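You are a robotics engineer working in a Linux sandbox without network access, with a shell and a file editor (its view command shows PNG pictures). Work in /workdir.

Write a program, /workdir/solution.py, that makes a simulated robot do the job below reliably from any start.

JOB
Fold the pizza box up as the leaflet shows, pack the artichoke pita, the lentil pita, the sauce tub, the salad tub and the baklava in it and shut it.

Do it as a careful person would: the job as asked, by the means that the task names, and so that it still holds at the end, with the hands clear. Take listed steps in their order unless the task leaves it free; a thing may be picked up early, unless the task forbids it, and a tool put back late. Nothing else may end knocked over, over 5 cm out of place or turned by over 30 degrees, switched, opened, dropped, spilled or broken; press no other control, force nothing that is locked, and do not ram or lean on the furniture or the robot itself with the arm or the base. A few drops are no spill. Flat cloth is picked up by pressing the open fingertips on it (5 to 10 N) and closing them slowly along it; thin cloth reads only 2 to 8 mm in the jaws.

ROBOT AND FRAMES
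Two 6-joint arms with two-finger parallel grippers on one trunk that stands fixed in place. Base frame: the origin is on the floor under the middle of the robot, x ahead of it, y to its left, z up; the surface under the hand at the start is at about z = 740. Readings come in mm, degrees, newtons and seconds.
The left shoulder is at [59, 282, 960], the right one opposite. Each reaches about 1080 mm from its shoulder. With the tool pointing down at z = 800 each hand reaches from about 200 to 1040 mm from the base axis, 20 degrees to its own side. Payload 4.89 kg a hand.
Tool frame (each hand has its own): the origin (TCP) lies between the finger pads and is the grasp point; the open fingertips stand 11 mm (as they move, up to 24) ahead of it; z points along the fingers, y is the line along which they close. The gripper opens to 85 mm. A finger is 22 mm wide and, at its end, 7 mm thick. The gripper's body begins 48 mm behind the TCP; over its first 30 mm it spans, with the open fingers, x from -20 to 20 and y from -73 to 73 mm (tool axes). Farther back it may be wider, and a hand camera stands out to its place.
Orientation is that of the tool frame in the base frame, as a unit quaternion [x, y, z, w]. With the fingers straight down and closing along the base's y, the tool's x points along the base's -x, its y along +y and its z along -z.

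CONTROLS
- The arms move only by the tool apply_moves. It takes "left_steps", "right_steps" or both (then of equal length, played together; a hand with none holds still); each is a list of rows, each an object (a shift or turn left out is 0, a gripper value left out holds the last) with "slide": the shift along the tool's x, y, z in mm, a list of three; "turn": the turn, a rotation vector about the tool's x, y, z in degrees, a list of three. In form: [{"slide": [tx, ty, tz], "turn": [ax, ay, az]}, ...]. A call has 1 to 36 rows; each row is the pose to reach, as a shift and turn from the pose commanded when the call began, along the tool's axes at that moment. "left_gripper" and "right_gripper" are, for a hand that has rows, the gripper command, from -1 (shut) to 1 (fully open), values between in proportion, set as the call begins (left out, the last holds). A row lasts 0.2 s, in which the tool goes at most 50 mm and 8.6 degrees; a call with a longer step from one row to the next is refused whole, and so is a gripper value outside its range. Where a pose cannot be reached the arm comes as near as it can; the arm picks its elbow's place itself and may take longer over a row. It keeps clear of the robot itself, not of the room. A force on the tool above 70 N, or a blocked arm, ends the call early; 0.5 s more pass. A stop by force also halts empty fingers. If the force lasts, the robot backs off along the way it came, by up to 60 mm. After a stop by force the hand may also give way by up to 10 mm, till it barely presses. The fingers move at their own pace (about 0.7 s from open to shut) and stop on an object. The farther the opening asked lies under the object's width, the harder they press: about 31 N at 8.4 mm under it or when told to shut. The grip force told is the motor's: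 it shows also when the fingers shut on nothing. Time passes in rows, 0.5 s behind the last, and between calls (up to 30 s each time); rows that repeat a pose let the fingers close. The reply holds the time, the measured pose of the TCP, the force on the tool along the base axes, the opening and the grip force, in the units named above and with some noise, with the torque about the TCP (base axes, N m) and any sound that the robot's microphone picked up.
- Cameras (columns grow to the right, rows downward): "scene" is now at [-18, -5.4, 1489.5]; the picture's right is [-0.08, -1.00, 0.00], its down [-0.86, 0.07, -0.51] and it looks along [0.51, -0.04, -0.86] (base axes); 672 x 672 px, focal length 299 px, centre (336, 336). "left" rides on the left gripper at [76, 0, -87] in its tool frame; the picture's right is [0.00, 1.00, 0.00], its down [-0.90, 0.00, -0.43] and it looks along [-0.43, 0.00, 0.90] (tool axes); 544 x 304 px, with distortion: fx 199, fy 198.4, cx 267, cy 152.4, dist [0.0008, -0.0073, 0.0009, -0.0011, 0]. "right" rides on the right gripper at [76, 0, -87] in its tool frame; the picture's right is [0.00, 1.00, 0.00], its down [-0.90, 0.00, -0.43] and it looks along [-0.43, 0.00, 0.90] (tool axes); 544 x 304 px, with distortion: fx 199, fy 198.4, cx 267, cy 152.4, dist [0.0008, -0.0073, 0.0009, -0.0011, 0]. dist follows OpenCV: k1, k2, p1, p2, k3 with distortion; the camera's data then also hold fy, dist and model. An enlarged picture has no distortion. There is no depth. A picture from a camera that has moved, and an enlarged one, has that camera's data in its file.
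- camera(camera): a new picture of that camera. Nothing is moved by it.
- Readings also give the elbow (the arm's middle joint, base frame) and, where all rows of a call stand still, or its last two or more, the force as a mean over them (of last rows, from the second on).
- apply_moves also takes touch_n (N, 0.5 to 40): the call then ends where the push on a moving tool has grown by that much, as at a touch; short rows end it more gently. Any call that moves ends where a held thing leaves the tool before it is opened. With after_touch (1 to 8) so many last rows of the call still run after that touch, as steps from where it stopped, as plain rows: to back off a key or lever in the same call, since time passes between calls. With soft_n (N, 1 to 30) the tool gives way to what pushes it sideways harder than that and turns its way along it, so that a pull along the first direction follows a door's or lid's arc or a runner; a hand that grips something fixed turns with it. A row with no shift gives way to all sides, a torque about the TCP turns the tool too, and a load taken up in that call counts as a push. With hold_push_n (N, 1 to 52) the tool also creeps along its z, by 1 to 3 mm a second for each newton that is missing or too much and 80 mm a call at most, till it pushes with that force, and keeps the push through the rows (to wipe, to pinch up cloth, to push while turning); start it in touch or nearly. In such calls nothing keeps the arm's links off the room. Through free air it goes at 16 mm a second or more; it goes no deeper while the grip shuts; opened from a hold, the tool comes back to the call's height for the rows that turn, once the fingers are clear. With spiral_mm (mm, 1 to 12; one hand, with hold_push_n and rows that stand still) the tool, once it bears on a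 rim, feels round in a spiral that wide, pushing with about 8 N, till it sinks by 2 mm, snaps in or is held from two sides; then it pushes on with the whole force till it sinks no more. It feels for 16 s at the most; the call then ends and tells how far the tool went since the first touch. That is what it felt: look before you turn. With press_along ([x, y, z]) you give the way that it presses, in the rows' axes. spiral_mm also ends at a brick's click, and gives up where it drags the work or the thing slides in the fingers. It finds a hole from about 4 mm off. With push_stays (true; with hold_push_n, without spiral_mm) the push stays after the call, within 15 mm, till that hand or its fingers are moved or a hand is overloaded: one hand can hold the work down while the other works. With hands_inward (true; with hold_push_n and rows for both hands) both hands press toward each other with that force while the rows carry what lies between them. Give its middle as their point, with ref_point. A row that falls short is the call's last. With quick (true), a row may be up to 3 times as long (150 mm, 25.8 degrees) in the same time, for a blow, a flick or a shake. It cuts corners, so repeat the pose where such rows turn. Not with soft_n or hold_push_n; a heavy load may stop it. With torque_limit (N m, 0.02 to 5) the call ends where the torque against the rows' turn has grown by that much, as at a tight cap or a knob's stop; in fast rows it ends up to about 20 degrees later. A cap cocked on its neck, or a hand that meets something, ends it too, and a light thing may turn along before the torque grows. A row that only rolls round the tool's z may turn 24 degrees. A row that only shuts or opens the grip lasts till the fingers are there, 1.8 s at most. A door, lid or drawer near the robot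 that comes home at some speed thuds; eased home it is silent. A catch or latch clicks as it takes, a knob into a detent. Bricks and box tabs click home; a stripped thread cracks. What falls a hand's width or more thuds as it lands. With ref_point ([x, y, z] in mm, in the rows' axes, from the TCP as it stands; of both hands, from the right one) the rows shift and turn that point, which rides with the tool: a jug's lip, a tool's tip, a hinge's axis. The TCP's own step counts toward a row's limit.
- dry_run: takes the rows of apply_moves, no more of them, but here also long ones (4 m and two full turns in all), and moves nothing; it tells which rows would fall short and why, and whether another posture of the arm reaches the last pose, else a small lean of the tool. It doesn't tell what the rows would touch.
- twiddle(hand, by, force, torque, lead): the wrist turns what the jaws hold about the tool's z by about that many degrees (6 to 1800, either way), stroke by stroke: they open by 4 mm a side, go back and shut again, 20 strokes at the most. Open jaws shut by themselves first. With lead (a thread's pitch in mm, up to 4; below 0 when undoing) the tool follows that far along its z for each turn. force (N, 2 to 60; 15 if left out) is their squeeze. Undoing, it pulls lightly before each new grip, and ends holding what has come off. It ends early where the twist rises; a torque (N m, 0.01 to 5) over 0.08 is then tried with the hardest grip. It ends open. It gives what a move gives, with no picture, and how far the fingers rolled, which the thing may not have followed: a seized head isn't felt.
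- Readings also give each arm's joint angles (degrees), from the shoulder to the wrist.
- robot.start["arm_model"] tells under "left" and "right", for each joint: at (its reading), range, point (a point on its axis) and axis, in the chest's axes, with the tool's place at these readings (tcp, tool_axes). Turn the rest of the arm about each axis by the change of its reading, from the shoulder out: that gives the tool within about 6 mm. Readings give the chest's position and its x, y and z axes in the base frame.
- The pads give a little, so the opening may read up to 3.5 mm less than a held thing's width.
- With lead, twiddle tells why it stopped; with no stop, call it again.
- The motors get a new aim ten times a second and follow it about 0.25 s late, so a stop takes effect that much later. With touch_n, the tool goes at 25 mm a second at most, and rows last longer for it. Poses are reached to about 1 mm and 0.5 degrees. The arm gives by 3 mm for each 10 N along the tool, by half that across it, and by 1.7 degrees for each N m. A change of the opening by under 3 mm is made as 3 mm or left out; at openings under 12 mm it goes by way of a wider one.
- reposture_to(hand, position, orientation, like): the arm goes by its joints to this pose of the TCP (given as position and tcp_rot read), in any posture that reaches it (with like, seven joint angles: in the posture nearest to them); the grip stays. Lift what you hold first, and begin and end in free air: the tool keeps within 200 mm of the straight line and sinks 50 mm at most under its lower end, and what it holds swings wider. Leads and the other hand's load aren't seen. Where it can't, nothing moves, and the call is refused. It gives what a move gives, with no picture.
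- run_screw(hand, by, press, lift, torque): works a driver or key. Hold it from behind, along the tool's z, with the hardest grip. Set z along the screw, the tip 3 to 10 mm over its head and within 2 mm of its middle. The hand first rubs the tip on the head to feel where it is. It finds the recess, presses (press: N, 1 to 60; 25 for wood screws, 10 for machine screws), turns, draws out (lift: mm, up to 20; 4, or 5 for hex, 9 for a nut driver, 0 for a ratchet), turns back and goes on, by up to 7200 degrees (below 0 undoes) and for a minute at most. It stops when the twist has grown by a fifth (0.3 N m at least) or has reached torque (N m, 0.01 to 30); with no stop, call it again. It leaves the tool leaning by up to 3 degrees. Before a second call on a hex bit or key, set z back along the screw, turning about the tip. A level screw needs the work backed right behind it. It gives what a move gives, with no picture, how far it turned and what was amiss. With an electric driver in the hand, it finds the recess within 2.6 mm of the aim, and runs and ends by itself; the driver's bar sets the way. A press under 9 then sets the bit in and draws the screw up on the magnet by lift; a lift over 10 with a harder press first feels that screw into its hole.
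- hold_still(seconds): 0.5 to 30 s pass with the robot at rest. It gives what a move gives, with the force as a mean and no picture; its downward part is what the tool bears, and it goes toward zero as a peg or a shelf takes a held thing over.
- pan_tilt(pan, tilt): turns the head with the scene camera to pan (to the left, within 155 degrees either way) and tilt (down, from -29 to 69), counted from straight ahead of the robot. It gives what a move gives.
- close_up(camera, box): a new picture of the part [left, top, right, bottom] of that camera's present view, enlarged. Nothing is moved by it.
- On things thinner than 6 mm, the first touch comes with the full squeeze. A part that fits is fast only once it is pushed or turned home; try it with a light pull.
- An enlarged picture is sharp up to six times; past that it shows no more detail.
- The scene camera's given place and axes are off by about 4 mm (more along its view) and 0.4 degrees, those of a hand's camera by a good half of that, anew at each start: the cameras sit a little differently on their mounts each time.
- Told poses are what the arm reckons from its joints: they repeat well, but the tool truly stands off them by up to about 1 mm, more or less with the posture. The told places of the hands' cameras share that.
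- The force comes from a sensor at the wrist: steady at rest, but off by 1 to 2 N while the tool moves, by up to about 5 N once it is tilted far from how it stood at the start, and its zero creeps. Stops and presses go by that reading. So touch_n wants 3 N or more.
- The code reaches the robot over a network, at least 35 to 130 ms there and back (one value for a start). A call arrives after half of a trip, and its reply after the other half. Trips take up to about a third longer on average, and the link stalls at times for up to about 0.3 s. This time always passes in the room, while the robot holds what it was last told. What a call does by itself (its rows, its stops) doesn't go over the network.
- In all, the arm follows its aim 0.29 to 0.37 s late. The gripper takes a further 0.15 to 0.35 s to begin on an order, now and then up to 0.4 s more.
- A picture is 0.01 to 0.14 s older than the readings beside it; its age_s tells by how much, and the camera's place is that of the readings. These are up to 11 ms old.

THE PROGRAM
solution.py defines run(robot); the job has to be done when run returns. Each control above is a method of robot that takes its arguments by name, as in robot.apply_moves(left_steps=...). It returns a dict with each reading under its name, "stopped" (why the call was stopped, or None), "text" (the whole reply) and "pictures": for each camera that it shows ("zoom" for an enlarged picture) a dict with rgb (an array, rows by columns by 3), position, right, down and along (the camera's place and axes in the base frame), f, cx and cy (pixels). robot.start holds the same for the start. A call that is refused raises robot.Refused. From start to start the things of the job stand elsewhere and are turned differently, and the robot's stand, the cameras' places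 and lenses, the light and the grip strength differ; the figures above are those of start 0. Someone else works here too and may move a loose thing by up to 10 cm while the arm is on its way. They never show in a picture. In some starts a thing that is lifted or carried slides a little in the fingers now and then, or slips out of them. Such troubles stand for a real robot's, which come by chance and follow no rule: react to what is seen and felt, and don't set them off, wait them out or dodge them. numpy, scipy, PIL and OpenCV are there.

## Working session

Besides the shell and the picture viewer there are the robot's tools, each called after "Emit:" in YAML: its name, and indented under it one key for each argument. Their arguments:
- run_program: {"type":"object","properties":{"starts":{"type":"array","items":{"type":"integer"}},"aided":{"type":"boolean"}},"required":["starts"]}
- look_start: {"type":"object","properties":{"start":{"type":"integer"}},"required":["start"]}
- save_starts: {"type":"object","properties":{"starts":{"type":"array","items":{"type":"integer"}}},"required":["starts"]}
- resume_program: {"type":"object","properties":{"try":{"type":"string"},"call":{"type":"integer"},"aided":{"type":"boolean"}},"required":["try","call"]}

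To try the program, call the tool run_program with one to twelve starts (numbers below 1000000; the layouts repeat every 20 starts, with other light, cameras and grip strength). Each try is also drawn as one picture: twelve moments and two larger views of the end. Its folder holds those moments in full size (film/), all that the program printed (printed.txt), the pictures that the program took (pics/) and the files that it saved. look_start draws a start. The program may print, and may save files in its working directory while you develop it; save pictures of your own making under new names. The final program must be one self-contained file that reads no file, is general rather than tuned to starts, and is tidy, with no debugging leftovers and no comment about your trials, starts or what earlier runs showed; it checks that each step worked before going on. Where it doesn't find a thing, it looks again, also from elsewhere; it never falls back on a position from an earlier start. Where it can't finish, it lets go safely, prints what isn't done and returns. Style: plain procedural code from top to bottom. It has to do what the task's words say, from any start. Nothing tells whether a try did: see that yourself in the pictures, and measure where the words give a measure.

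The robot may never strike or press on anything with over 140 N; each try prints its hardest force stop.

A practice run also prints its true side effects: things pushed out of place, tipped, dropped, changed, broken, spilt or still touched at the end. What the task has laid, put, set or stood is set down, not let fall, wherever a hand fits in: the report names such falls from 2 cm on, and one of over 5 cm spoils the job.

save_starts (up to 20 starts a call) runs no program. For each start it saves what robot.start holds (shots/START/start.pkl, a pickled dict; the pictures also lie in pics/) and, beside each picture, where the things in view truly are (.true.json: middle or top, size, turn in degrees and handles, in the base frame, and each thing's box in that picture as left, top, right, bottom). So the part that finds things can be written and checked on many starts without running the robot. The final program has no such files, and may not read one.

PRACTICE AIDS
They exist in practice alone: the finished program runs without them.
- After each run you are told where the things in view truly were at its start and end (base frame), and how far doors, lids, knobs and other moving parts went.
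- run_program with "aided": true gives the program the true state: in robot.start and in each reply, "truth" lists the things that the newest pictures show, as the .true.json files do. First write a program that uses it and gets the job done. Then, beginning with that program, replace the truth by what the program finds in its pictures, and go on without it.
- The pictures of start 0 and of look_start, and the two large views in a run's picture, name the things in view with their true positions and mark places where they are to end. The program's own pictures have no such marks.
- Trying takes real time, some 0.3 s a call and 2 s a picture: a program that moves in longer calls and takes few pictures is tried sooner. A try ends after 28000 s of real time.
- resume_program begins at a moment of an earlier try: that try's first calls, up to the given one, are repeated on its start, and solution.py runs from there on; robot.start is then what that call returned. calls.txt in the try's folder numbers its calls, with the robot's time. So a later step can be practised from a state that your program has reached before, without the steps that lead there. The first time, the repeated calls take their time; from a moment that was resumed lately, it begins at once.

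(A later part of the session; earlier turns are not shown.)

Emit:
run_program:
  starts: [323]
  aided: true

```text
start 323: the program ran to its end; ended at 34 s after 18 calls; force stops 0; side effects: none; picture: runs/051_start323/film.png
truly, at the start (base frame, mm): pizza box middle [535.0, 320.0, 741.0], turned -17.0 degrees; artichoke pita middle [490.0, 16.0, 753.0], turned 85.0 degrees; pizza box inside top [536.0, 321.0, 743.0], turned -17.0 degrees; lentil pita middle [774.0, -58.0, 753.0], turned -15.0 degrees; sauce tub middle [441.0, -106.0, 754.0], turned -103.0 degrees; salad tub middle [637.0, -86.0, 754.0], turned 162.0 degrees; baklava middle [641.0, 61.0, 752.0], turned -157.0 degrees; pizza box back wall middle [575.0, 447.0, 741.0], turned to -0.0 degrees (shut 90.0, open 0.0); pizza box right back ear middle [697.0, 408.0, 741.0], turned to 0.0 degrees (shut 90.0, open 0.0); pizza box right side middle [657.0, 281.0, 741.0], turned to 0.0 degrees (shut 90.0, open 0.0); pizza box left back ear middle [453.0, 484.0, 741.0], turned to 0.0 degrees (shut 90.0, open 0.0); pizza box left side middle [413.0, 358.0, 741.0], turned to 0.0 degrees (shut 90.0, open 0.0); pizza box lid middle [613.0, 569.0, 741.0], turned to 0.0 degrees (shut 90.0, open 0.0); pizza box front wall middle [495.0, 192.0, 741.0], turned to -0.0 degrees (shut 90.0, open 0.0); box leaflet middle [832.0, 280.0, 873.0], turned -91.0 degrees; medium divider middle [480.0, -265.0, 782.0], turned 0.0 degrees
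truly, at the end (base frame, mm): pizza box middle [515.0, 347.0, 741.0], turned -2.0 degrees; artichoke pita middle [490.0, 16.0, 753.0], turned 85.0 degrees; pizza box inside top [515.0, 349.0, 743.0], turned -2.0 degrees; lentil pita middle [774.0, -58.0, 753.0], turned -15.0 degrees; sauce tub middle [441.0, -106.0, 754.0], turned -103.0 degrees; salad tub middle [637.0, -86.0, 754.0], turned 162.0 degrees; baklava middle [641.0, 61.0, 752.0], turned -157.0 degrees; pizza box front wall middle [509.0, 214.0, 742.0], turned to 0.0 degrees (shut 90.0, open 0.0); pizza box back wall middle [521.0, 481.0, 741.0], turned to -0.0 degrees (shut 90.0, open 0.0); pizza box wall top middle [508.0, 184.0, 742.0], turned to -0.0 degrees (shut 90.0, open 0.0); pizza box lid middle [526.0, 608.0, 741.0], turned to -0.0 degrees (shut 90.0, open 0.0); pizza box left front ear middle [382.0, 220.0, 742.0], turned to 0.1 degrees (shut 90.0, open 0.0); pizza box inner wall middle [507.0, 155.0, 742.0], turned to -0.0 degrees (shut 90.0, open 0.0); pizza box left lid wing middle [409.0, 617.0, 742.0], turned to 0.3 degrees (shut 90.0, open 0.0); pizza box left back ear middle [393.0, 485.0, 742.0], turned to 0.1 degrees (shut 90.0, open 0.0); pizza box right lid wing middle [645.0, 607.0, 742.0], turned to 0.1 degrees (shut 90.0, open 0.0)
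truly, parts that move: pizza box back wall turns from 90 (shut) to 0 (open) degrees: -0 at the start, -0 to -0 on the way, -0 at the end; pizza box right back ear turns from 90 (shut) to 0 (open) degrees: 0 at the start, 0 to 0 on the way, 0 at the end; pizza box right side turns from 90 (shut) to 0 (open) degrees: 0 at the start, 0 to 0.1 on the way, 0.1 at the end; pizza box left back ear turns from 90 (shut) to 0 (open) degrees: 0 at the start, 0 to 0.1 on the way, 0.1 at the end; pizza box left side turns from 90 (shut) to 0 (open) degrees: 0 at the start, 0 to 0.1 on the way, 0.1 at the end; pizza box lid turns from 90 (shut) to 0 (open) degrees: 0 at the start, 0 to 0 on the way, -0 at the end; pizza box front wall turns from 90 (shut) to 0 (open) degrees: -0 at the start, -0 to -0 on the way, 0 at the end; pizza box wall top turns from 90 (shut) to 0 (open) degrees: -0 at the start, -0 to -0 on the way, -0 at the end
The check after finding the blank failed.
```

```bash
cd /workdir && cut -c1-130 runs/051_start323/log.txt; cp keep/final_050.py solution.py; cmp solution.py runs/050_start400/solution.py && echo restored
```

```text
== 0 finding the blank call 0 t0
CHECK FAILED
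fit#10 q0.98 box 536,320,-17.3 err 0.5,-0.2,-0.3
mounts [0.7 0.5 3.9 0.3 -1.2 -1.6] [0.9 2. -3.2 -0. -1.6 0.7] [-1.2 -2.1 0.9 1.3 1.7 -4.7]
== 1 finding the food call 10 t12
see artichoke pita scene 0.63 [489. 16. 753.] y84 err [-0.7 -0.5 0. ] -1
see lentil pita scene 0.45 [776. -60. 753.] y345 err [1.8 -1.5 0. ] 0
see sauce tub scene 0.60 [441. -106. 754.] y0 err [0.3 0. 0. ] 0
see salad tub scene 0.73 [635. -85. 754.] y0 err [-2.2 1. 0. ] 0
see baklava scene 0.71 [644. 62. 752.] y21 err [2.8 1. 0. ] -2
== 2 laying the blank square call 10 t12
place [519. 343. 740.] 353.29 729.0 (array([353.3, -188. ]), array([937., 742.]))
slid l[38.7 328.4 28.2] F[8.3 -0.6 14.1] w0/17 r[-14.9 -47.4 28.7] F[3.5 0.2 11.6] w0/18 err 1,-4,4
fit#18 q0.97 box 516,348,-2.3 err 0.6,0.5,-0.3
== end at call 18 t34
restored
```

```bash
cd /workdir; cmp solution.py keep/final_050.py && echo same
```

```text
same
```

Emit:
run_program:
  starts: [412,413,414,417,421,424]

```text
start 412: the program ran to its end; ended at 583 s after 286 calls; force stops 0; side effects: none; picture: runs/052_start412/film.png
truly, at the start (base frame, mm): pizza box middle [391.0, 146.0, 741.0], turned -4.0 degrees; artichoke pita middle [347.0, -140.0, 753.0], turned 177.0 degrees; pizza box inside top [391.0, 148.0, 743.0], turned -4.0 degrees; lentil pita middle [505.0, -127.0, 753.0], turned 37.0 degrees; sauce tub middle [319.0, -222.0, 754.0], turned 22.0 degrees; salad tub middle [473.0, -237.0, 754.0], turned -52.0 degrees; baklava middle [436.0, -334.0, 752.0], turned 81.0 degrees; box leaflet middle [680.0, 158.0, 873.0], turned -91.0 degrees; pizza box right side middle [518.0, 137.0, 741.0], turned to 0.0 degrees (shut 90.0, open 0.0); pizza box right front ear middle [509.0, 5.0, 741.0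], turned to -0.0 degrees (shut 90.0, open 0.0); pizza box right back ear middle [528.0, 269.0, 741.0], turned to 0.0 degrees (shut 90.0, open 0.0); medium divider middle [330.0, -415.0, 782.0], turned 0.0 degrees; pizza box front wall middle [381.0, 13.0, 741.0], turned to -0.0 degrees (shut 90.0, open 0.0); slotted comb middle [514.0, -515.0, 764.0], turned -90.0 degrees; slotted comb middle [466.0, -515.0, 764.0], turned -90.0 degrees; tall divider middle [330.0, -455.0, 790.0], turned 0.0 degrees
truly, at the end (base frame, mm): pizza box middle [436.0, 35.0, 741.0], turned -2.0 degrees; pizza box wall top middle [432.0, -68.0, 795.0], turned to 81.2 degrees (shut 90.0, open 0.0); pizza box lid flap middle [432.0, -60.0, 772.0], turned to 87.8 degrees (shut 90.0, open 0.0); pizza box inner wall middle [432.0, -64.0, 769.0], turned to 97.9 degrees (shut 90.0, open 0.0); pizza box front wall middle [431.0, -72.0, 768.0], turned to 89.5 degrees (shut 90.0, open 0.0); pizza box lid middle [436.0, 42.0, 795.0], turned to 92.0 degrees (shut 90.0, open 0.0); pizza box back wall middle [440.0, 143.0, 768.0], turned to 88.0 degrees (shut 90.0, open 0.0); pizza box left lid wing middle [340.0, 42.0, 773.0], turned to 92.8 degrees (shut 90.0, open 0.0); pizza box left side middle [334.0, 39.0, 768.0], turned to 89.3 degrees (shut 90.0, open 0.0); box leaflet middle [680.0, 158.0, 873.0], turned -91.0 degrees; pizza box right side middle [537.0, 31.0, 768.0], turned to 91.0 degrees (shut 90.0, open 0.0); medium divider middle [330.0, -415.0, 782.0], turned 0.0 degrees; tall divider middle [330.0, -455.0, 790.0], turned 0.0 degrees
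truly, parts that move: pizza box right side turns from 90 (shut) to 0 (open) degrees: 0 at the start, 0 to 160.5 on the way, 91 at the end; pizza box right front ear turns from 90 (shut) to 0 (open) degrees: -0 at the start, -76.3 to 172 on the way, 89.6 at the end; pizza box right back ear turns from 90 (shut) to 0 (open) degrees: 0 at the start, -76.3 to 172 on the way, 90.6 at the end; pizza box front wall turns from 90 (shut) to 0 (open) degrees: -0 at the start, -0 to 90 on the way, 89.5 at the end; pizza box wall top turns from 90 (shut) to 0 (open) degrees: -0 at the start, -0 to 128.8 on the way, 81.2 at the end; pizza box inner wall turns from 90 (shut) to 0 (open) degrees: 0 at the start, -0.2 to 108.8 on the way, 97.9 at the end; pizza box lid turns from 90 (shut) to 0 (open) degrees: 0 at the start, -1.3 to 92 on the way, 92 at the end; pizza box right lid wing turns from 90 (shut) to 0 (open) degrees: 0 at the start, 0 to 172 on the way, 94 at the end
The box is folded, packed and shut.

start 413: the program ran to its end; ended at 572 s after 267 calls; force stops 0; side effects: none; picture: runs/052_start413/film.png
truly, at the start (base frame, mm): pizza box middle [457.0, 77.0, 741.0], turned -6.0 degrees; artichoke pita middle [458.0, -223.0, 753.0], turned 18.0 degrees; pizza box inside top [457.0, 79.0, 743.0], turned -6.0 degrees; lentil pita middle [670.0, -277.0, 753.0], turned -161.0 degrees; sauce tub middle [651.0, -170.0, 754.0], turned -88.0 degrees; salad tub middle [441.0, -313.0, 754.0], turned 88.0 degrees; baklava middle [326.0, -261.0, 752.0], turned -149.0 degrees; slotted comb middle [614.0, -565.0, 764.0], turned -90.0 degrees; slotted comb middle [566.0, -565.0, 764.0], turned -90.0 degrees; comb holder middle [590.0, -565.0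, 749.0], turned -90.0 degrees; tall divider middle [430.0, -505.0, 790.0], turned 0.0 degrees; medium divider middle [430.0, -465.0, 782.0], turned 0.0 degrees; short divider middle [430.0, -545.0, 774.0], turned 0.0 degrees; pizza box right back ear middle [597.0, 197.0, 741.0], turned to 0.0 degrees (shut 90.0, open 0.0); pizza box right side middle [584.0, 65.0, 741.0], turned to 0.0 degrees (shut 90.0, open 0.0); short divider middle [430.0, -585.0, 774.0], turned 0.0 degrees
truly, at the end (base frame, mm): pizza box middle [489.0, -56.0, 741.0], turned -1.0 degrees; pizza box wall top middle [488.0, -159.0, 795.0], turned to 82.0 degrees (shut 90.0, open 0.0); pizza box lid flap middle [488.0, -151.0, 772.0], turned to 87.9 degrees (shut 90.0, open 0.0); pizza box inner wall middle [488.0, -156.0, 769.0], turned to 97.2 degrees (shut 90.0, open 0.0); pizza box front wall middle [488.0, -163.0, 768.0], turned to 89.5 degrees (shut 90.0, open 0.0); pizza box back wall middle [491.0, 52.0, 768.0], turned to 88.2 degrees (shut 90.0, open 0.0); pizza box lid middle [490.0, -49.0, 794.0], turned to 91.9 degrees (shut 90.0, open 0.0); pizza box left lid wing middle [394.0, -51.0, 773.0], turned to 93.7 degrees (shut 90.0, open 0.0); pizza box left side middle [388.0, -54.0, 768.0], turned to 89.3 degrees (shut 90.0, open 0.0); pizza box right lid wing middle [586.0, -54.0, 773.0], turned to 91.9 degrees (shut 90.0, open 0.0); pizza box right side middle [591.0, -57.0, 768.0], turned to 89.7 degrees (shut 90.0, open 0.0); box leaflet middle [794.0, 80.0, 873.0], turned -90.0 degrees; medium divider middle [430.0, -465.0, 782.0], turned 0.0 degrees; tall divider middle [430.0, -505.0, 790.0], turned 0.0 degrees; short divider middle [430.0, -545.0, 774.0], turned 0.0 degrees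; divider holder middle [430.0, -565.0, 753.0], turned -90.0 degrees
truly, parts that move: pizza box right back ear turns from 90 (shut) to 0 (open) degrees: 0 at the start, -75.3 to 172 on the way, 90.7 at the end; pizza box right side turns from 90 (shut) to 0 (open) degrees: 0 at the start, 0 to 160.3 on the way, 89.7 at the end; pizza box wall top turns from 90 (shut) to 0 (open) degrees: -0 at the start, -0 to 133.5 on the way, 82 at the end; pizza box front wall turns from 90 (shut) to 0 (open) degrees: -0 at the start, -0 to 90.1 on the way, 89.5 at the end; pizza box inner wall turns from 90 (shut) to 0 (open) degrees: 0 at the start, -0.1 to 108.7 on the way, 97.2 at the end; pizza box lid turns from 90 (shut) to 0 (open) degrees: 0 at the start, -0.2 to 91.9 on the way, 91.9 at the end; pizza box right lid wing turns from 90 (shut) to 0 (open) degrees: 0 at the start, 0 to 172 on the way, 91.9 at the end; pizza box lid flap turns from 90 (shut) to 0 (open) degrees: 0 at the start, 0 to 114.6 on the way, 87.9 at the end
The box is folded, packed and shut.

start 414: the program ran to its end; ended at 568 s after 270 calls; force stops 0; side effects: none; picture: runs/052_start414/film.png
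truly, at the start (base frame, mm): pizza box middle [453.0, 136.0, 741.0], turned -13.0 degrees; artichoke pita middle [420.0, -125.0, 753.0], turned 0.0 degrees; pizza box inside top [453.0, 137.0, 743.0], turned -13.0 degrees; lentil pita middle [550.0, -126.0, 753.0], turned -23.0 degrees; sauce tub middle [414.0, -222.0, 754.0], turned -40.0 degrees; salad tub middle [546.0, -238.0, 754.0], turned 18.0 degrees; baklava middle [695.0, -205.0, 752.0], turned -95.0 degrees; pizza box right side middle [578.0, 107.0, 741.0], turned to 0.0 degrees (shut 90.0, open 0.0); medium divider middle [430.0, -415.0, 782.0], turned 0.0 degrees; pizza box right front ear middle [548.0, -22.0, 741.0], turned to -0.0 degrees (shut 90.0, open 0.0); tall divider middle [430.0, -455.0, 790.0], turned 0.0 degrees; box leaflet middle [785.0, 211.0, 873.0], turned -86.0 degrees; pizza box right back ear middle [607.0, 237.0, 741.0], turned to 0.0 degrees (shut 90.0, open 0.0); pizza box front wall middle [423.0, 6.0, 741.0], turned to -0.0 degrees (shut 90.0, open 0.0); short divider middle [430.0, -495.0, 774.0], turned 0.0 degrees; slotted comb middle [566.0, -515.0, 764.0], turned -90.0 degrees
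truly, at the end (base frame, mm): pizza box middle [473.0, 36.0, 741.0], turned -1.0 degrees; pizza box wall top middle [471.0, -68.0, 795.0], turned to 81.2 degrees (shut 90.0, open 0.0); pizza box lid flap middle [471.0, -59.0, 772.0], turned to 87.4 degrees (shut 90.0, open 0.0); pizza box inner wall middle [471.0, -64.0, 769.0], turned to 97.9 degrees (shut 90.0, open 0.0); pizza box front wall middle [471.0, -71.0, 768.0], turned to 89.5 degrees (shut 90.0, open 0.0); pizza box lid middle [473.0, 43.0, 794.0], turned to 92.3 degrees (shut 90.0, open 0.0); pizza box back wall middle [475.0, 144.0, 768.0], turned to 87.8 degrees (shut 90.0, open 0.0); pizza box left lid wing middle [377.0, 41.0, 773.0], turned to 93.4 degrees (shut 90.0, open 0.0); pizza box left side middle [371.0, 38.0, 768.0], turned to 89.3 degrees (shut 90.0, open 0.0); pizza box right side middle [575.0, 34.0, 768.0], turned to 89.5 degrees (shut 90.0, open 0.0); box leaflet middle [785.0, 211.0, 873.0], turned -86.0 degrees; medium divider middle [430.0, -415.0, 782.0], turned 0.0 degrees; tall divider middle [430.0, -455.0, 790.0], turned 0.0 degrees
truly, parts that move: pizza box right side turns from 90 (shut) to 0 (open) degrees: 0 at the start, 0 to 160.6 on the way, 89.5 at the end; pizza box right front ear turns from 90 (shut) to 0 (open) degrees: -0 at the start, -76.3 to 172 on the way, 89.6 at the end; pizza box right back ear turns from 90 (shut) to 0 (open) degrees: 0 at the start, -76.3 to 172 on the way, 90.6 at the end; pizza box front wall turns from 90 (shut) to 0 (open) degrees: -0 at the start, -0 to 90 on the way, 89.5 at the end; pizza box wall top turns from 90 (shut) to 0 (open) degrees: -0 at the start, -0 to 129.8 on the way, 81.2 at the end; pizza box inner wall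 turns from 90 (shut) to 0 (open) degrees: 0 at the start, -0.1 to 108.8 on the way, 97.9 at the end; pizza box lid turns from 90 (shut) to 0 (open) degrees: 0 at the start, -0.3 to 92.3 on the way, 92.3 at the end; pizza box right lid wing turns from 90 (shut) to 0 (open) degrees: 0 at the start, 0 to 172 on the way, 93.2 at the end
The box is folded, packed and shut.

start 417: the program ran to its end; ended at 591 s after 277 calls; force stops 0; side effects: none; picture: runs/052_start417/film.png
truly, at the start (base frame, mm): pizza box middle [473.0, 303.0, 741.0], turned 9.0 degrees; artichoke pita middle [312.0, -40.0, 753.0], turned -105.0 degrees; pizza box inside top [472.0, 305.0, 743.0], turned 9.0 degrees; lentil pita middle [549.0, 27.0, 753.0], turned 178.0 degrees; sauce tub middle [326.0, -154.0, 754.0], turned 28.0 degrees; salad tub middle [429.0, -34.0, 754.0], turned 99.0 degrees; baklava middle [652.0, -83.0, 752.0], turned 173.0 degrees; box leaflet middle [745.0, 224.0, 873.0], turned -91.0 degrees; slotted comb middle [564.0, -415.0, 764.0], turned -90.0 degrees; pizza box right side middle [599.0, 324.0, 741.0], turned to 0.0 degrees (shut 90.0, open 0.0); pizza box right back ear middle [577.0, 455.0, 741.0], turned to 0.0 degrees (shut 90.0, open 0.0); slotted comb middle [516.0, -415.0, 764.0], turned -90.0 degrees; comb holder middle [540.0, -415.0, 749.0], turned -90.0 degrees; pizza box back wall middle [451.0, 435.0, 741.0], turned to -0.0 degrees (shut 90.0, open 0.0); medium divider middle [380.0, -315.0, 782.0], turned 0.0 degrees; pizza box right front ear middle [621.0, 193.0, 741.0], turned to -0.0 degrees (shut 90.0, open 0.0)
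truly, at the end (base frame, mm): pizza box middle [460.0, 202.0, 741.0], turned -2.0 degrees; pizza box wall top middle [456.0, 98.0, 795.0], turned to 81.0 degrees (shut 90.0, open 0.0); pizza box lid flap middle [456.0, 107.0, 772.0], turned to 87.5 degrees (shut 90.0, open 0.0); pizza box inner wall middle [456.0, 102.0, 769.0], turned to 98.1 degrees (shut 90.0, open 0.0); pizza box front wall middle [456.0, 95.0, 768.0], turned to 89.5 degrees (shut 90.0, open 0.0); pizza box back wall middle [465.0, 309.0, 768.0], turned to 87.9 degrees (shut 90.0, open 0.0); pizza box lid middle [461.0, 209.0, 794.0], turned to 92.3 degrees (shut 90.0, open 0.0); pizza box left lid wing middle [365.0, 209.0, 773.0], turned to 93.7 degrees (shut 90.0, open 0.0); pizza box left side middle [359.0, 206.0, 768.0], turned to 89.3 degrees (shut 90.0, open 0.0); pizza box right lid wing middle [557.0, 201.0, 773.0], turned to 91.3 degrees (shut 90.0, open 0.0); pizza box right side middle [561.0, 198.0, 768.0], turned to 91.0 degrees (shut 90.0, open 0.0); box leaflet middle [745.0, 224.0, 873.0], turned -91.0 degrees; medium divider middle [380.0, -315.0, 782.0], turned 0.0 degrees
truly, parts that move: pizza box right side turns from 90 (shut) to 0 (open) degrees: 0 at the start, 0 to 160.7 on the way, 91 at the end; pizza box right back ear turns from 90 (shut) to 0 (open) degrees: 0 at the start, -76.7 to 172 on the way, 89.6 at the end; pizza box back wall turns from 90 (shut) to 0 (open) degrees: -0 at the start, -0.5 to 90.5 on the way, 87.9 at the end; pizza box right front ear turns from 90 (shut) to 0 (open) degrees: -0 at the start, -76.8 to 172 on the way, 89.6 at the end; pizza box wall top turns from 90 (shut) to 0 (open) degrees: -0 at the start, -0 to 129.6 on the way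, 81 at the end; pizza box front wall turns from 90 (shut) to 0 (open) degrees: -0 at the start, -0 to 90.1 on the way, 89.5 at the end; pizza box inner wall turns from 90 (shut) to 0 (open) degrees: 0 at the start, -0.2 to 110.5 on the way, 98.1 at the end; pizza box lid turns from 90 (shut) to 0 (open) degrees: 0 at the start, -0.2 to 92.3 on the way, 92.3 at the end
The box is folded, packed and shut.

start 421: the program ran to its end; ended at 592 s after 275 calls; force stops 0; side effects: none; picture: runs/052_start421/film.png
truly, at the start (base frame, mm): pizza box middle [417.0, 197.0, 741.0], turned 0.0 degrees; artichoke pita middle [369.0, -51.0, 753.0], turned 12.0 degrees; pizza box inside top [417.0, 199.0, 743.0], turned 0.0 degrees; lentil pita middle [520.0, -71.0, 753.0], turned 17.0 degrees; sauce tub middle [285.0, -171.0, 754.0], turned 54.0 degrees; salad tub middle [524.0, -193.0, 754.0], turned 119.0 degrees; baklava middle [439.0, -168.0, 752.0], turned 91.0 degrees; box leaflet middle [739.0, 124.0, 873.0], turned -92.0 degrees; pizza box right side middle [545.0, 198.0, 741.0], turned to 0.0 degrees (shut 90.0, open 0.0); pizza box right back ear middle [544.0, 331.0, 741.0], turned to 0.0 degrees (shut 90.0, open 0.0); pizza box right front ear middle [546.0, 66.0, 741.0], turned to -0.0 degrees (shut 90.0, open 0.0); slotted comb middle [564.0, -465.0, 764.0], turned -90.0 degrees; slotted comb middle [516.0, -465.0, 764.0], turned -90.0 degrees; comb holder middle [540.0, -465.0, 749.0], turned -90.0 degrees; pizza box back wall middle [416.0, 331.0, 741.0], turned to -0.0 degrees (shut 90.0, open 0.0); pizza box front wall middle [418.0, 64.0, 741.0], turned to -0.0 degrees (shut 90.0, open 0.0)
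truly, at the end (base frame, mm): pizza box middle [454.0, 113.0, 741.0], turned -3.0 degrees; pizza box wall top middle [448.0, 9.0, 795.0], turned to 81.4 degrees (shut 90.0, open 0.0); pizza box lid flap middle [449.0, 18.0, 771.0], turned to 87.1 degrees (shut 90.0, open 0.0); pizza box inner wall middle [449.0, 13.0, 769.0], turned to 97.8 degrees (shut 90.0, open 0.0); pizza box front wall middle [448.0, 6.0, 768.0], turned to 89.5 degrees (shut 90.0, open 0.0); pizza box lid middle [455.0, 120.0, 794.0], turned to 92.6 degrees (shut 90.0, open 0.0); pizza box back wall middle [461.0, 220.0, 768.0], turned to 87.6 degrees (shut 90.0, open 0.0); pizza box left lid wing middle [359.0, 122.0, 773.0], turned to 94.1 degrees (shut 90.0, open 0.0); pizza box left side middle [353.0, 119.0, 768.0], turned to 89.8 degrees (shut 90.0, open 0.0); pizza box right lid wing middle [551.0, 111.0, 773.0], turned to 91.3 degrees (shut 90.0, open 0.0); pizza box right side middle [556.0, 107.0, 768.0], turned to 89.5 degrees (shut 90.0, open 0.0); box leaflet middle [739.0, 124.0, 873.0], turned -92.0 degrees; medium divider middle [380.0, -365.0, 782.0], turned 0.0 degrees; tall divider middle [380.0, -405.0, 790.0], turned 0.0 degrees
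truly, parts that move: pizza box right side turns from 90 (shut) to 0 (open) degrees: 0 at the start, 0 to 160.3 on the way, 89.5 at the end; pizza box right back ear turns from 90 (shut) to 0 (open) degrees: 0 at the start, -75.4 to 172 on the way, 89.5 at the end; pizza box right front ear turns from 90 (shut) to 0 (open) degrees: -0 at the start, -75.4 to 172 on the way, 89.6 at the end; pizza box back wall turns from 90 (shut) to 0 (open) degrees: -0 at the start, -0.5 to 90.5 on the way, 87.6 at the end; pizza box front wall turns from 90 (shut) to 0 (open) degrees: -0 at the start, -0 to 90 on the way, 89.5 at the end; pizza box wall top turns from 90 (shut) to 0 (open) degrees: -0 at the start, -0 to 133.2 on the way, 81.4 at the end; pizza box inner wall turns from 90 (shut) to 0 (open) degrees: 0 at the start, -0.1 to 109.8 on the way, 97.8 at the end; pizza box right lid wing turns from 90 (shut) to 0 (open) degrees: 0 at the start, 0 to 172 on the way, 91.3 at the end
The box is folded, packed and shut.

start 424: the program ran to its end; ended at 616 s after 300 calls; force stops 0; side effects: none; picture: runs/052_start424/film.png
truly, at the start (base frame, mm): pizza box middle [405.0, 194.0, 741.0], turned 7.0 degrees; artichoke pita middle [335.0, -127.0, 753.0], turned 162.0 degrees; pizza box inside top [404.0, 196.0, 743.0], turned 7.0 degrees; lentil pita middle [426.0, -259.0, 753.0], turned 148.0 degrees; sauce tub middle [287.0, -234.0, 754.0], turned 143.0 degrees; salad tub middle [598.0, -247.0, 754.0], turned 112.0 degrees; baklava middle [499.0, -85.0, 752.0], turned -97.0 degrees; box leaflet middle [689.0, 141.0, 873.0], turned -91.0 degrees; pizza box right side middle [532.0, 209.0, 741.0], turned to 0.0 degrees (shut 90.0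, open 0.0); pizza box right front ear middle [547.0, 78.0, 741.0], turned to -0.0 degrees (shut 90.0, open 0.0); slotted comb middle [514.0, -515.0, 764.0], turned -90.0 degrees; slotted comb middle [466.0, -515.0, 764.0], turned -90.0 degrees; pizza box front wall middle [420.0, 62.0, 741.0], turned to -0.0 degrees (shut 90.0, open 0.0); comb holder middle [490.0, -515.0, 749.0], turned -90.0 degrees; medium divider middle [330.0, -415.0, 782.0], turned 0.0 degrees; pizza box wall top middle [424.0, 32.0, 741.0], turned to -0.0 degrees (shut 90.0, open 0.0)
truly, at the end (base frame, mm): pizza box middle [435.0, 86.0, 741.0], turned -3.0 degrees; pizza box wall top middle [429.0, -17.0, 795.0], turned to 80.9 degrees (shut 90.0, open 0.0); pizza box lid flap middle [430.0, -9.0, 772.0], turned to 87.8 degrees (shut 90.0, open 0.0); pizza box inner wall middle [430.0, -13.0, 770.0], turned to 98.2 degrees (shut 90.0, open 0.0); pizza box front wall middle [429.0, -20.0, 768.0], turned to 89.5 degrees (shut 90.0, open 0.0); pizza box lid middle [435.0, 93.0, 794.0], turned to 92.0 degrees (shut 90.0, open 0.0); pizza box back wall middle [441.0, 194.0, 768.0], turned to 88.1 degrees (shut 90.0, open 0.0); pizza box left lid wing middle [340.0, 95.0, 773.0], turned to 93.4 degrees (shut 90.0, open 0.0); pizza box left side middle [333.0, 92.0, 768.0], turned to 89.3 degrees (shut 90.0, open 0.0); pizza box right side middle [537.0, 81.0, 768.0], turned to 89.3 degrees (shut 90.0, open 0.0); box leaflet middle [689.0, 141.0, 873.0], turned -91.0 degrees; medium divider middle [330.0, -415.0, 782.0], turned 0.0 degrees
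truly, parts that move: pizza box right side turns from 90 (shut) to 0 (open) degrees: 0 at the start, 0 to 160.9 on the way, 89.3 at the end; pizza box right front ear turns from 90 (shut) to 0 (open) degrees: -0 at the start, -77.4 to 172 on the way, 89.6 at the end; pizza box front wall turns from 90 (shut) to 0 (open) degrees: -0 at the start, -0 to 89.9 on the way, 89.5 at the end; pizza box wall top turns from 90 (shut) to 0 (open) degrees: -0 at the start, -0 to 128.6 on the way, 80.9 at the end; pizza box inner wall turns from 90 (shut) to 0 (open) degrees: 0 at the start, -0.1 to 108.3 on the way, 98.2 at the end; pizza box lid turns from 90 (shut) to 0 (open) degrees: 0 at the start, -0.2 to 92 on the way, 92 at the end; pizza box right lid wing turns from 90 (shut) to 0 (open) degrees: 0 at the start, 0 to 172 on the way, 93.8 at the end; pizza box lid flap turns from 90 (shut) to 0 (open) degrees: 0 at the start, 0 to 116.5 on the way, 87.8 at the end
The box is folded, packed and shut.
```

```bash
cd /workdir && cmp solution.py keep/final_050.py && echo same && cat endv.py && python3 endv.py '052*' && ls -la pics/m.png
```

```text
same
import sys, glob, cv2, numpy as np
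tiles=[]
for d in sorted(glob.glob('/workdir/runs/'+sys.argv[1])):
    L=sorted(glob.glob(d+'/pics/*_left.png')); R=sorted(glob.glob(d+'/pics/*_right.png'))
    a=cv2.imread(L[-2])[20:270,0:330]; b=cv2.imread(R[-1])[20:270,190:470]
    cv2.putText(a,d[-3:],(4,20),0,0.7,(0,0,255),2); tiles.append(np.hstack([a,b]))
tiles+=[0*tiles[0]]*(len(tiles)%2)
cv2.imwrite('/workdir/pics/m.png',np.vstack([np.hstack(tiles[i:i+2]) for i in range(0,len(tiles),2)]))
-rw-r--r-- 1 agent agent 1322582 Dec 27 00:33 pics/m.png
```

View /workdir/pics/m.png

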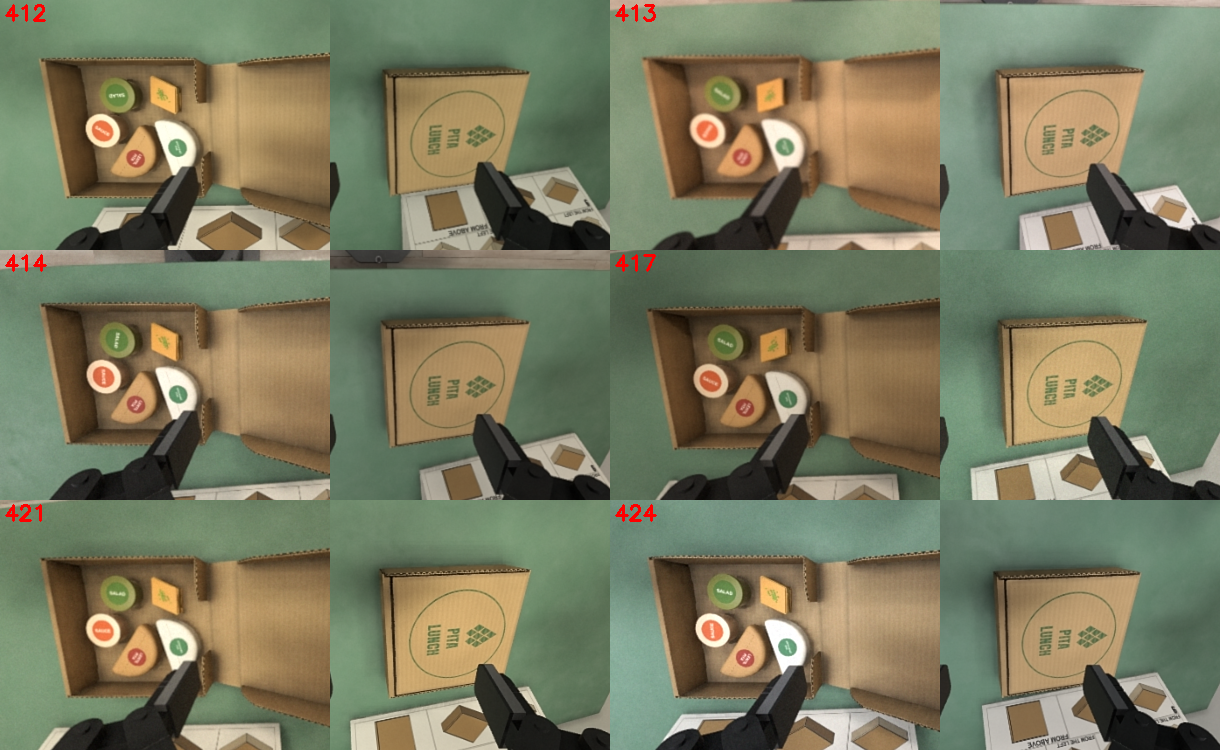

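```bash
cd /workdir && ls -d runs/05* && for d in runs/050* runs/052*; do echo "== $d"; tail -n 4 $d/printed.txt; done; wc -l solution.py; python3 -m py_compile solution.py && echo ok; grep -n "open(\|pickle\|truth\|imwrite\|imread\|np.load\|np.save" solution.py | head
```

```text
runs/050_start400
runs/050_start402
runs/050_start403
runs/050_start406
runs/050_start407
runs/050_start409
runs/051_start323
runs/052_start412
runs/052_start413
runs/052_start414
runs/052_start417
runs/052_start421
runs/052_start424
== runs/050_start400
The box is folded, packed and shut.
== runs/050_start402
The box is folded, packed and shut.
== runs/050_start403
The artichoke pita is not in the hand.
The box is folded, packed and shut.
== runs/050_start406
The box is folded, packed and shut.
== runs/050_start407
The box is folded, packed and shut.
== runs/050_start409
The box is folded, packed and shut.
== runs/052_start412
The box is folded, packed and shut.
== runs/052_start413
The box is folded, packed and shut.
== runs/052_start414
The box is folded, packed and shut.
== runs/052_start417
The box is folded, packed and shut.
== runs/052_start421
The box is folded, packed and shut.
== runs/052_start424
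The box is folded, packed and shut.
1213 solution.py
ok
```

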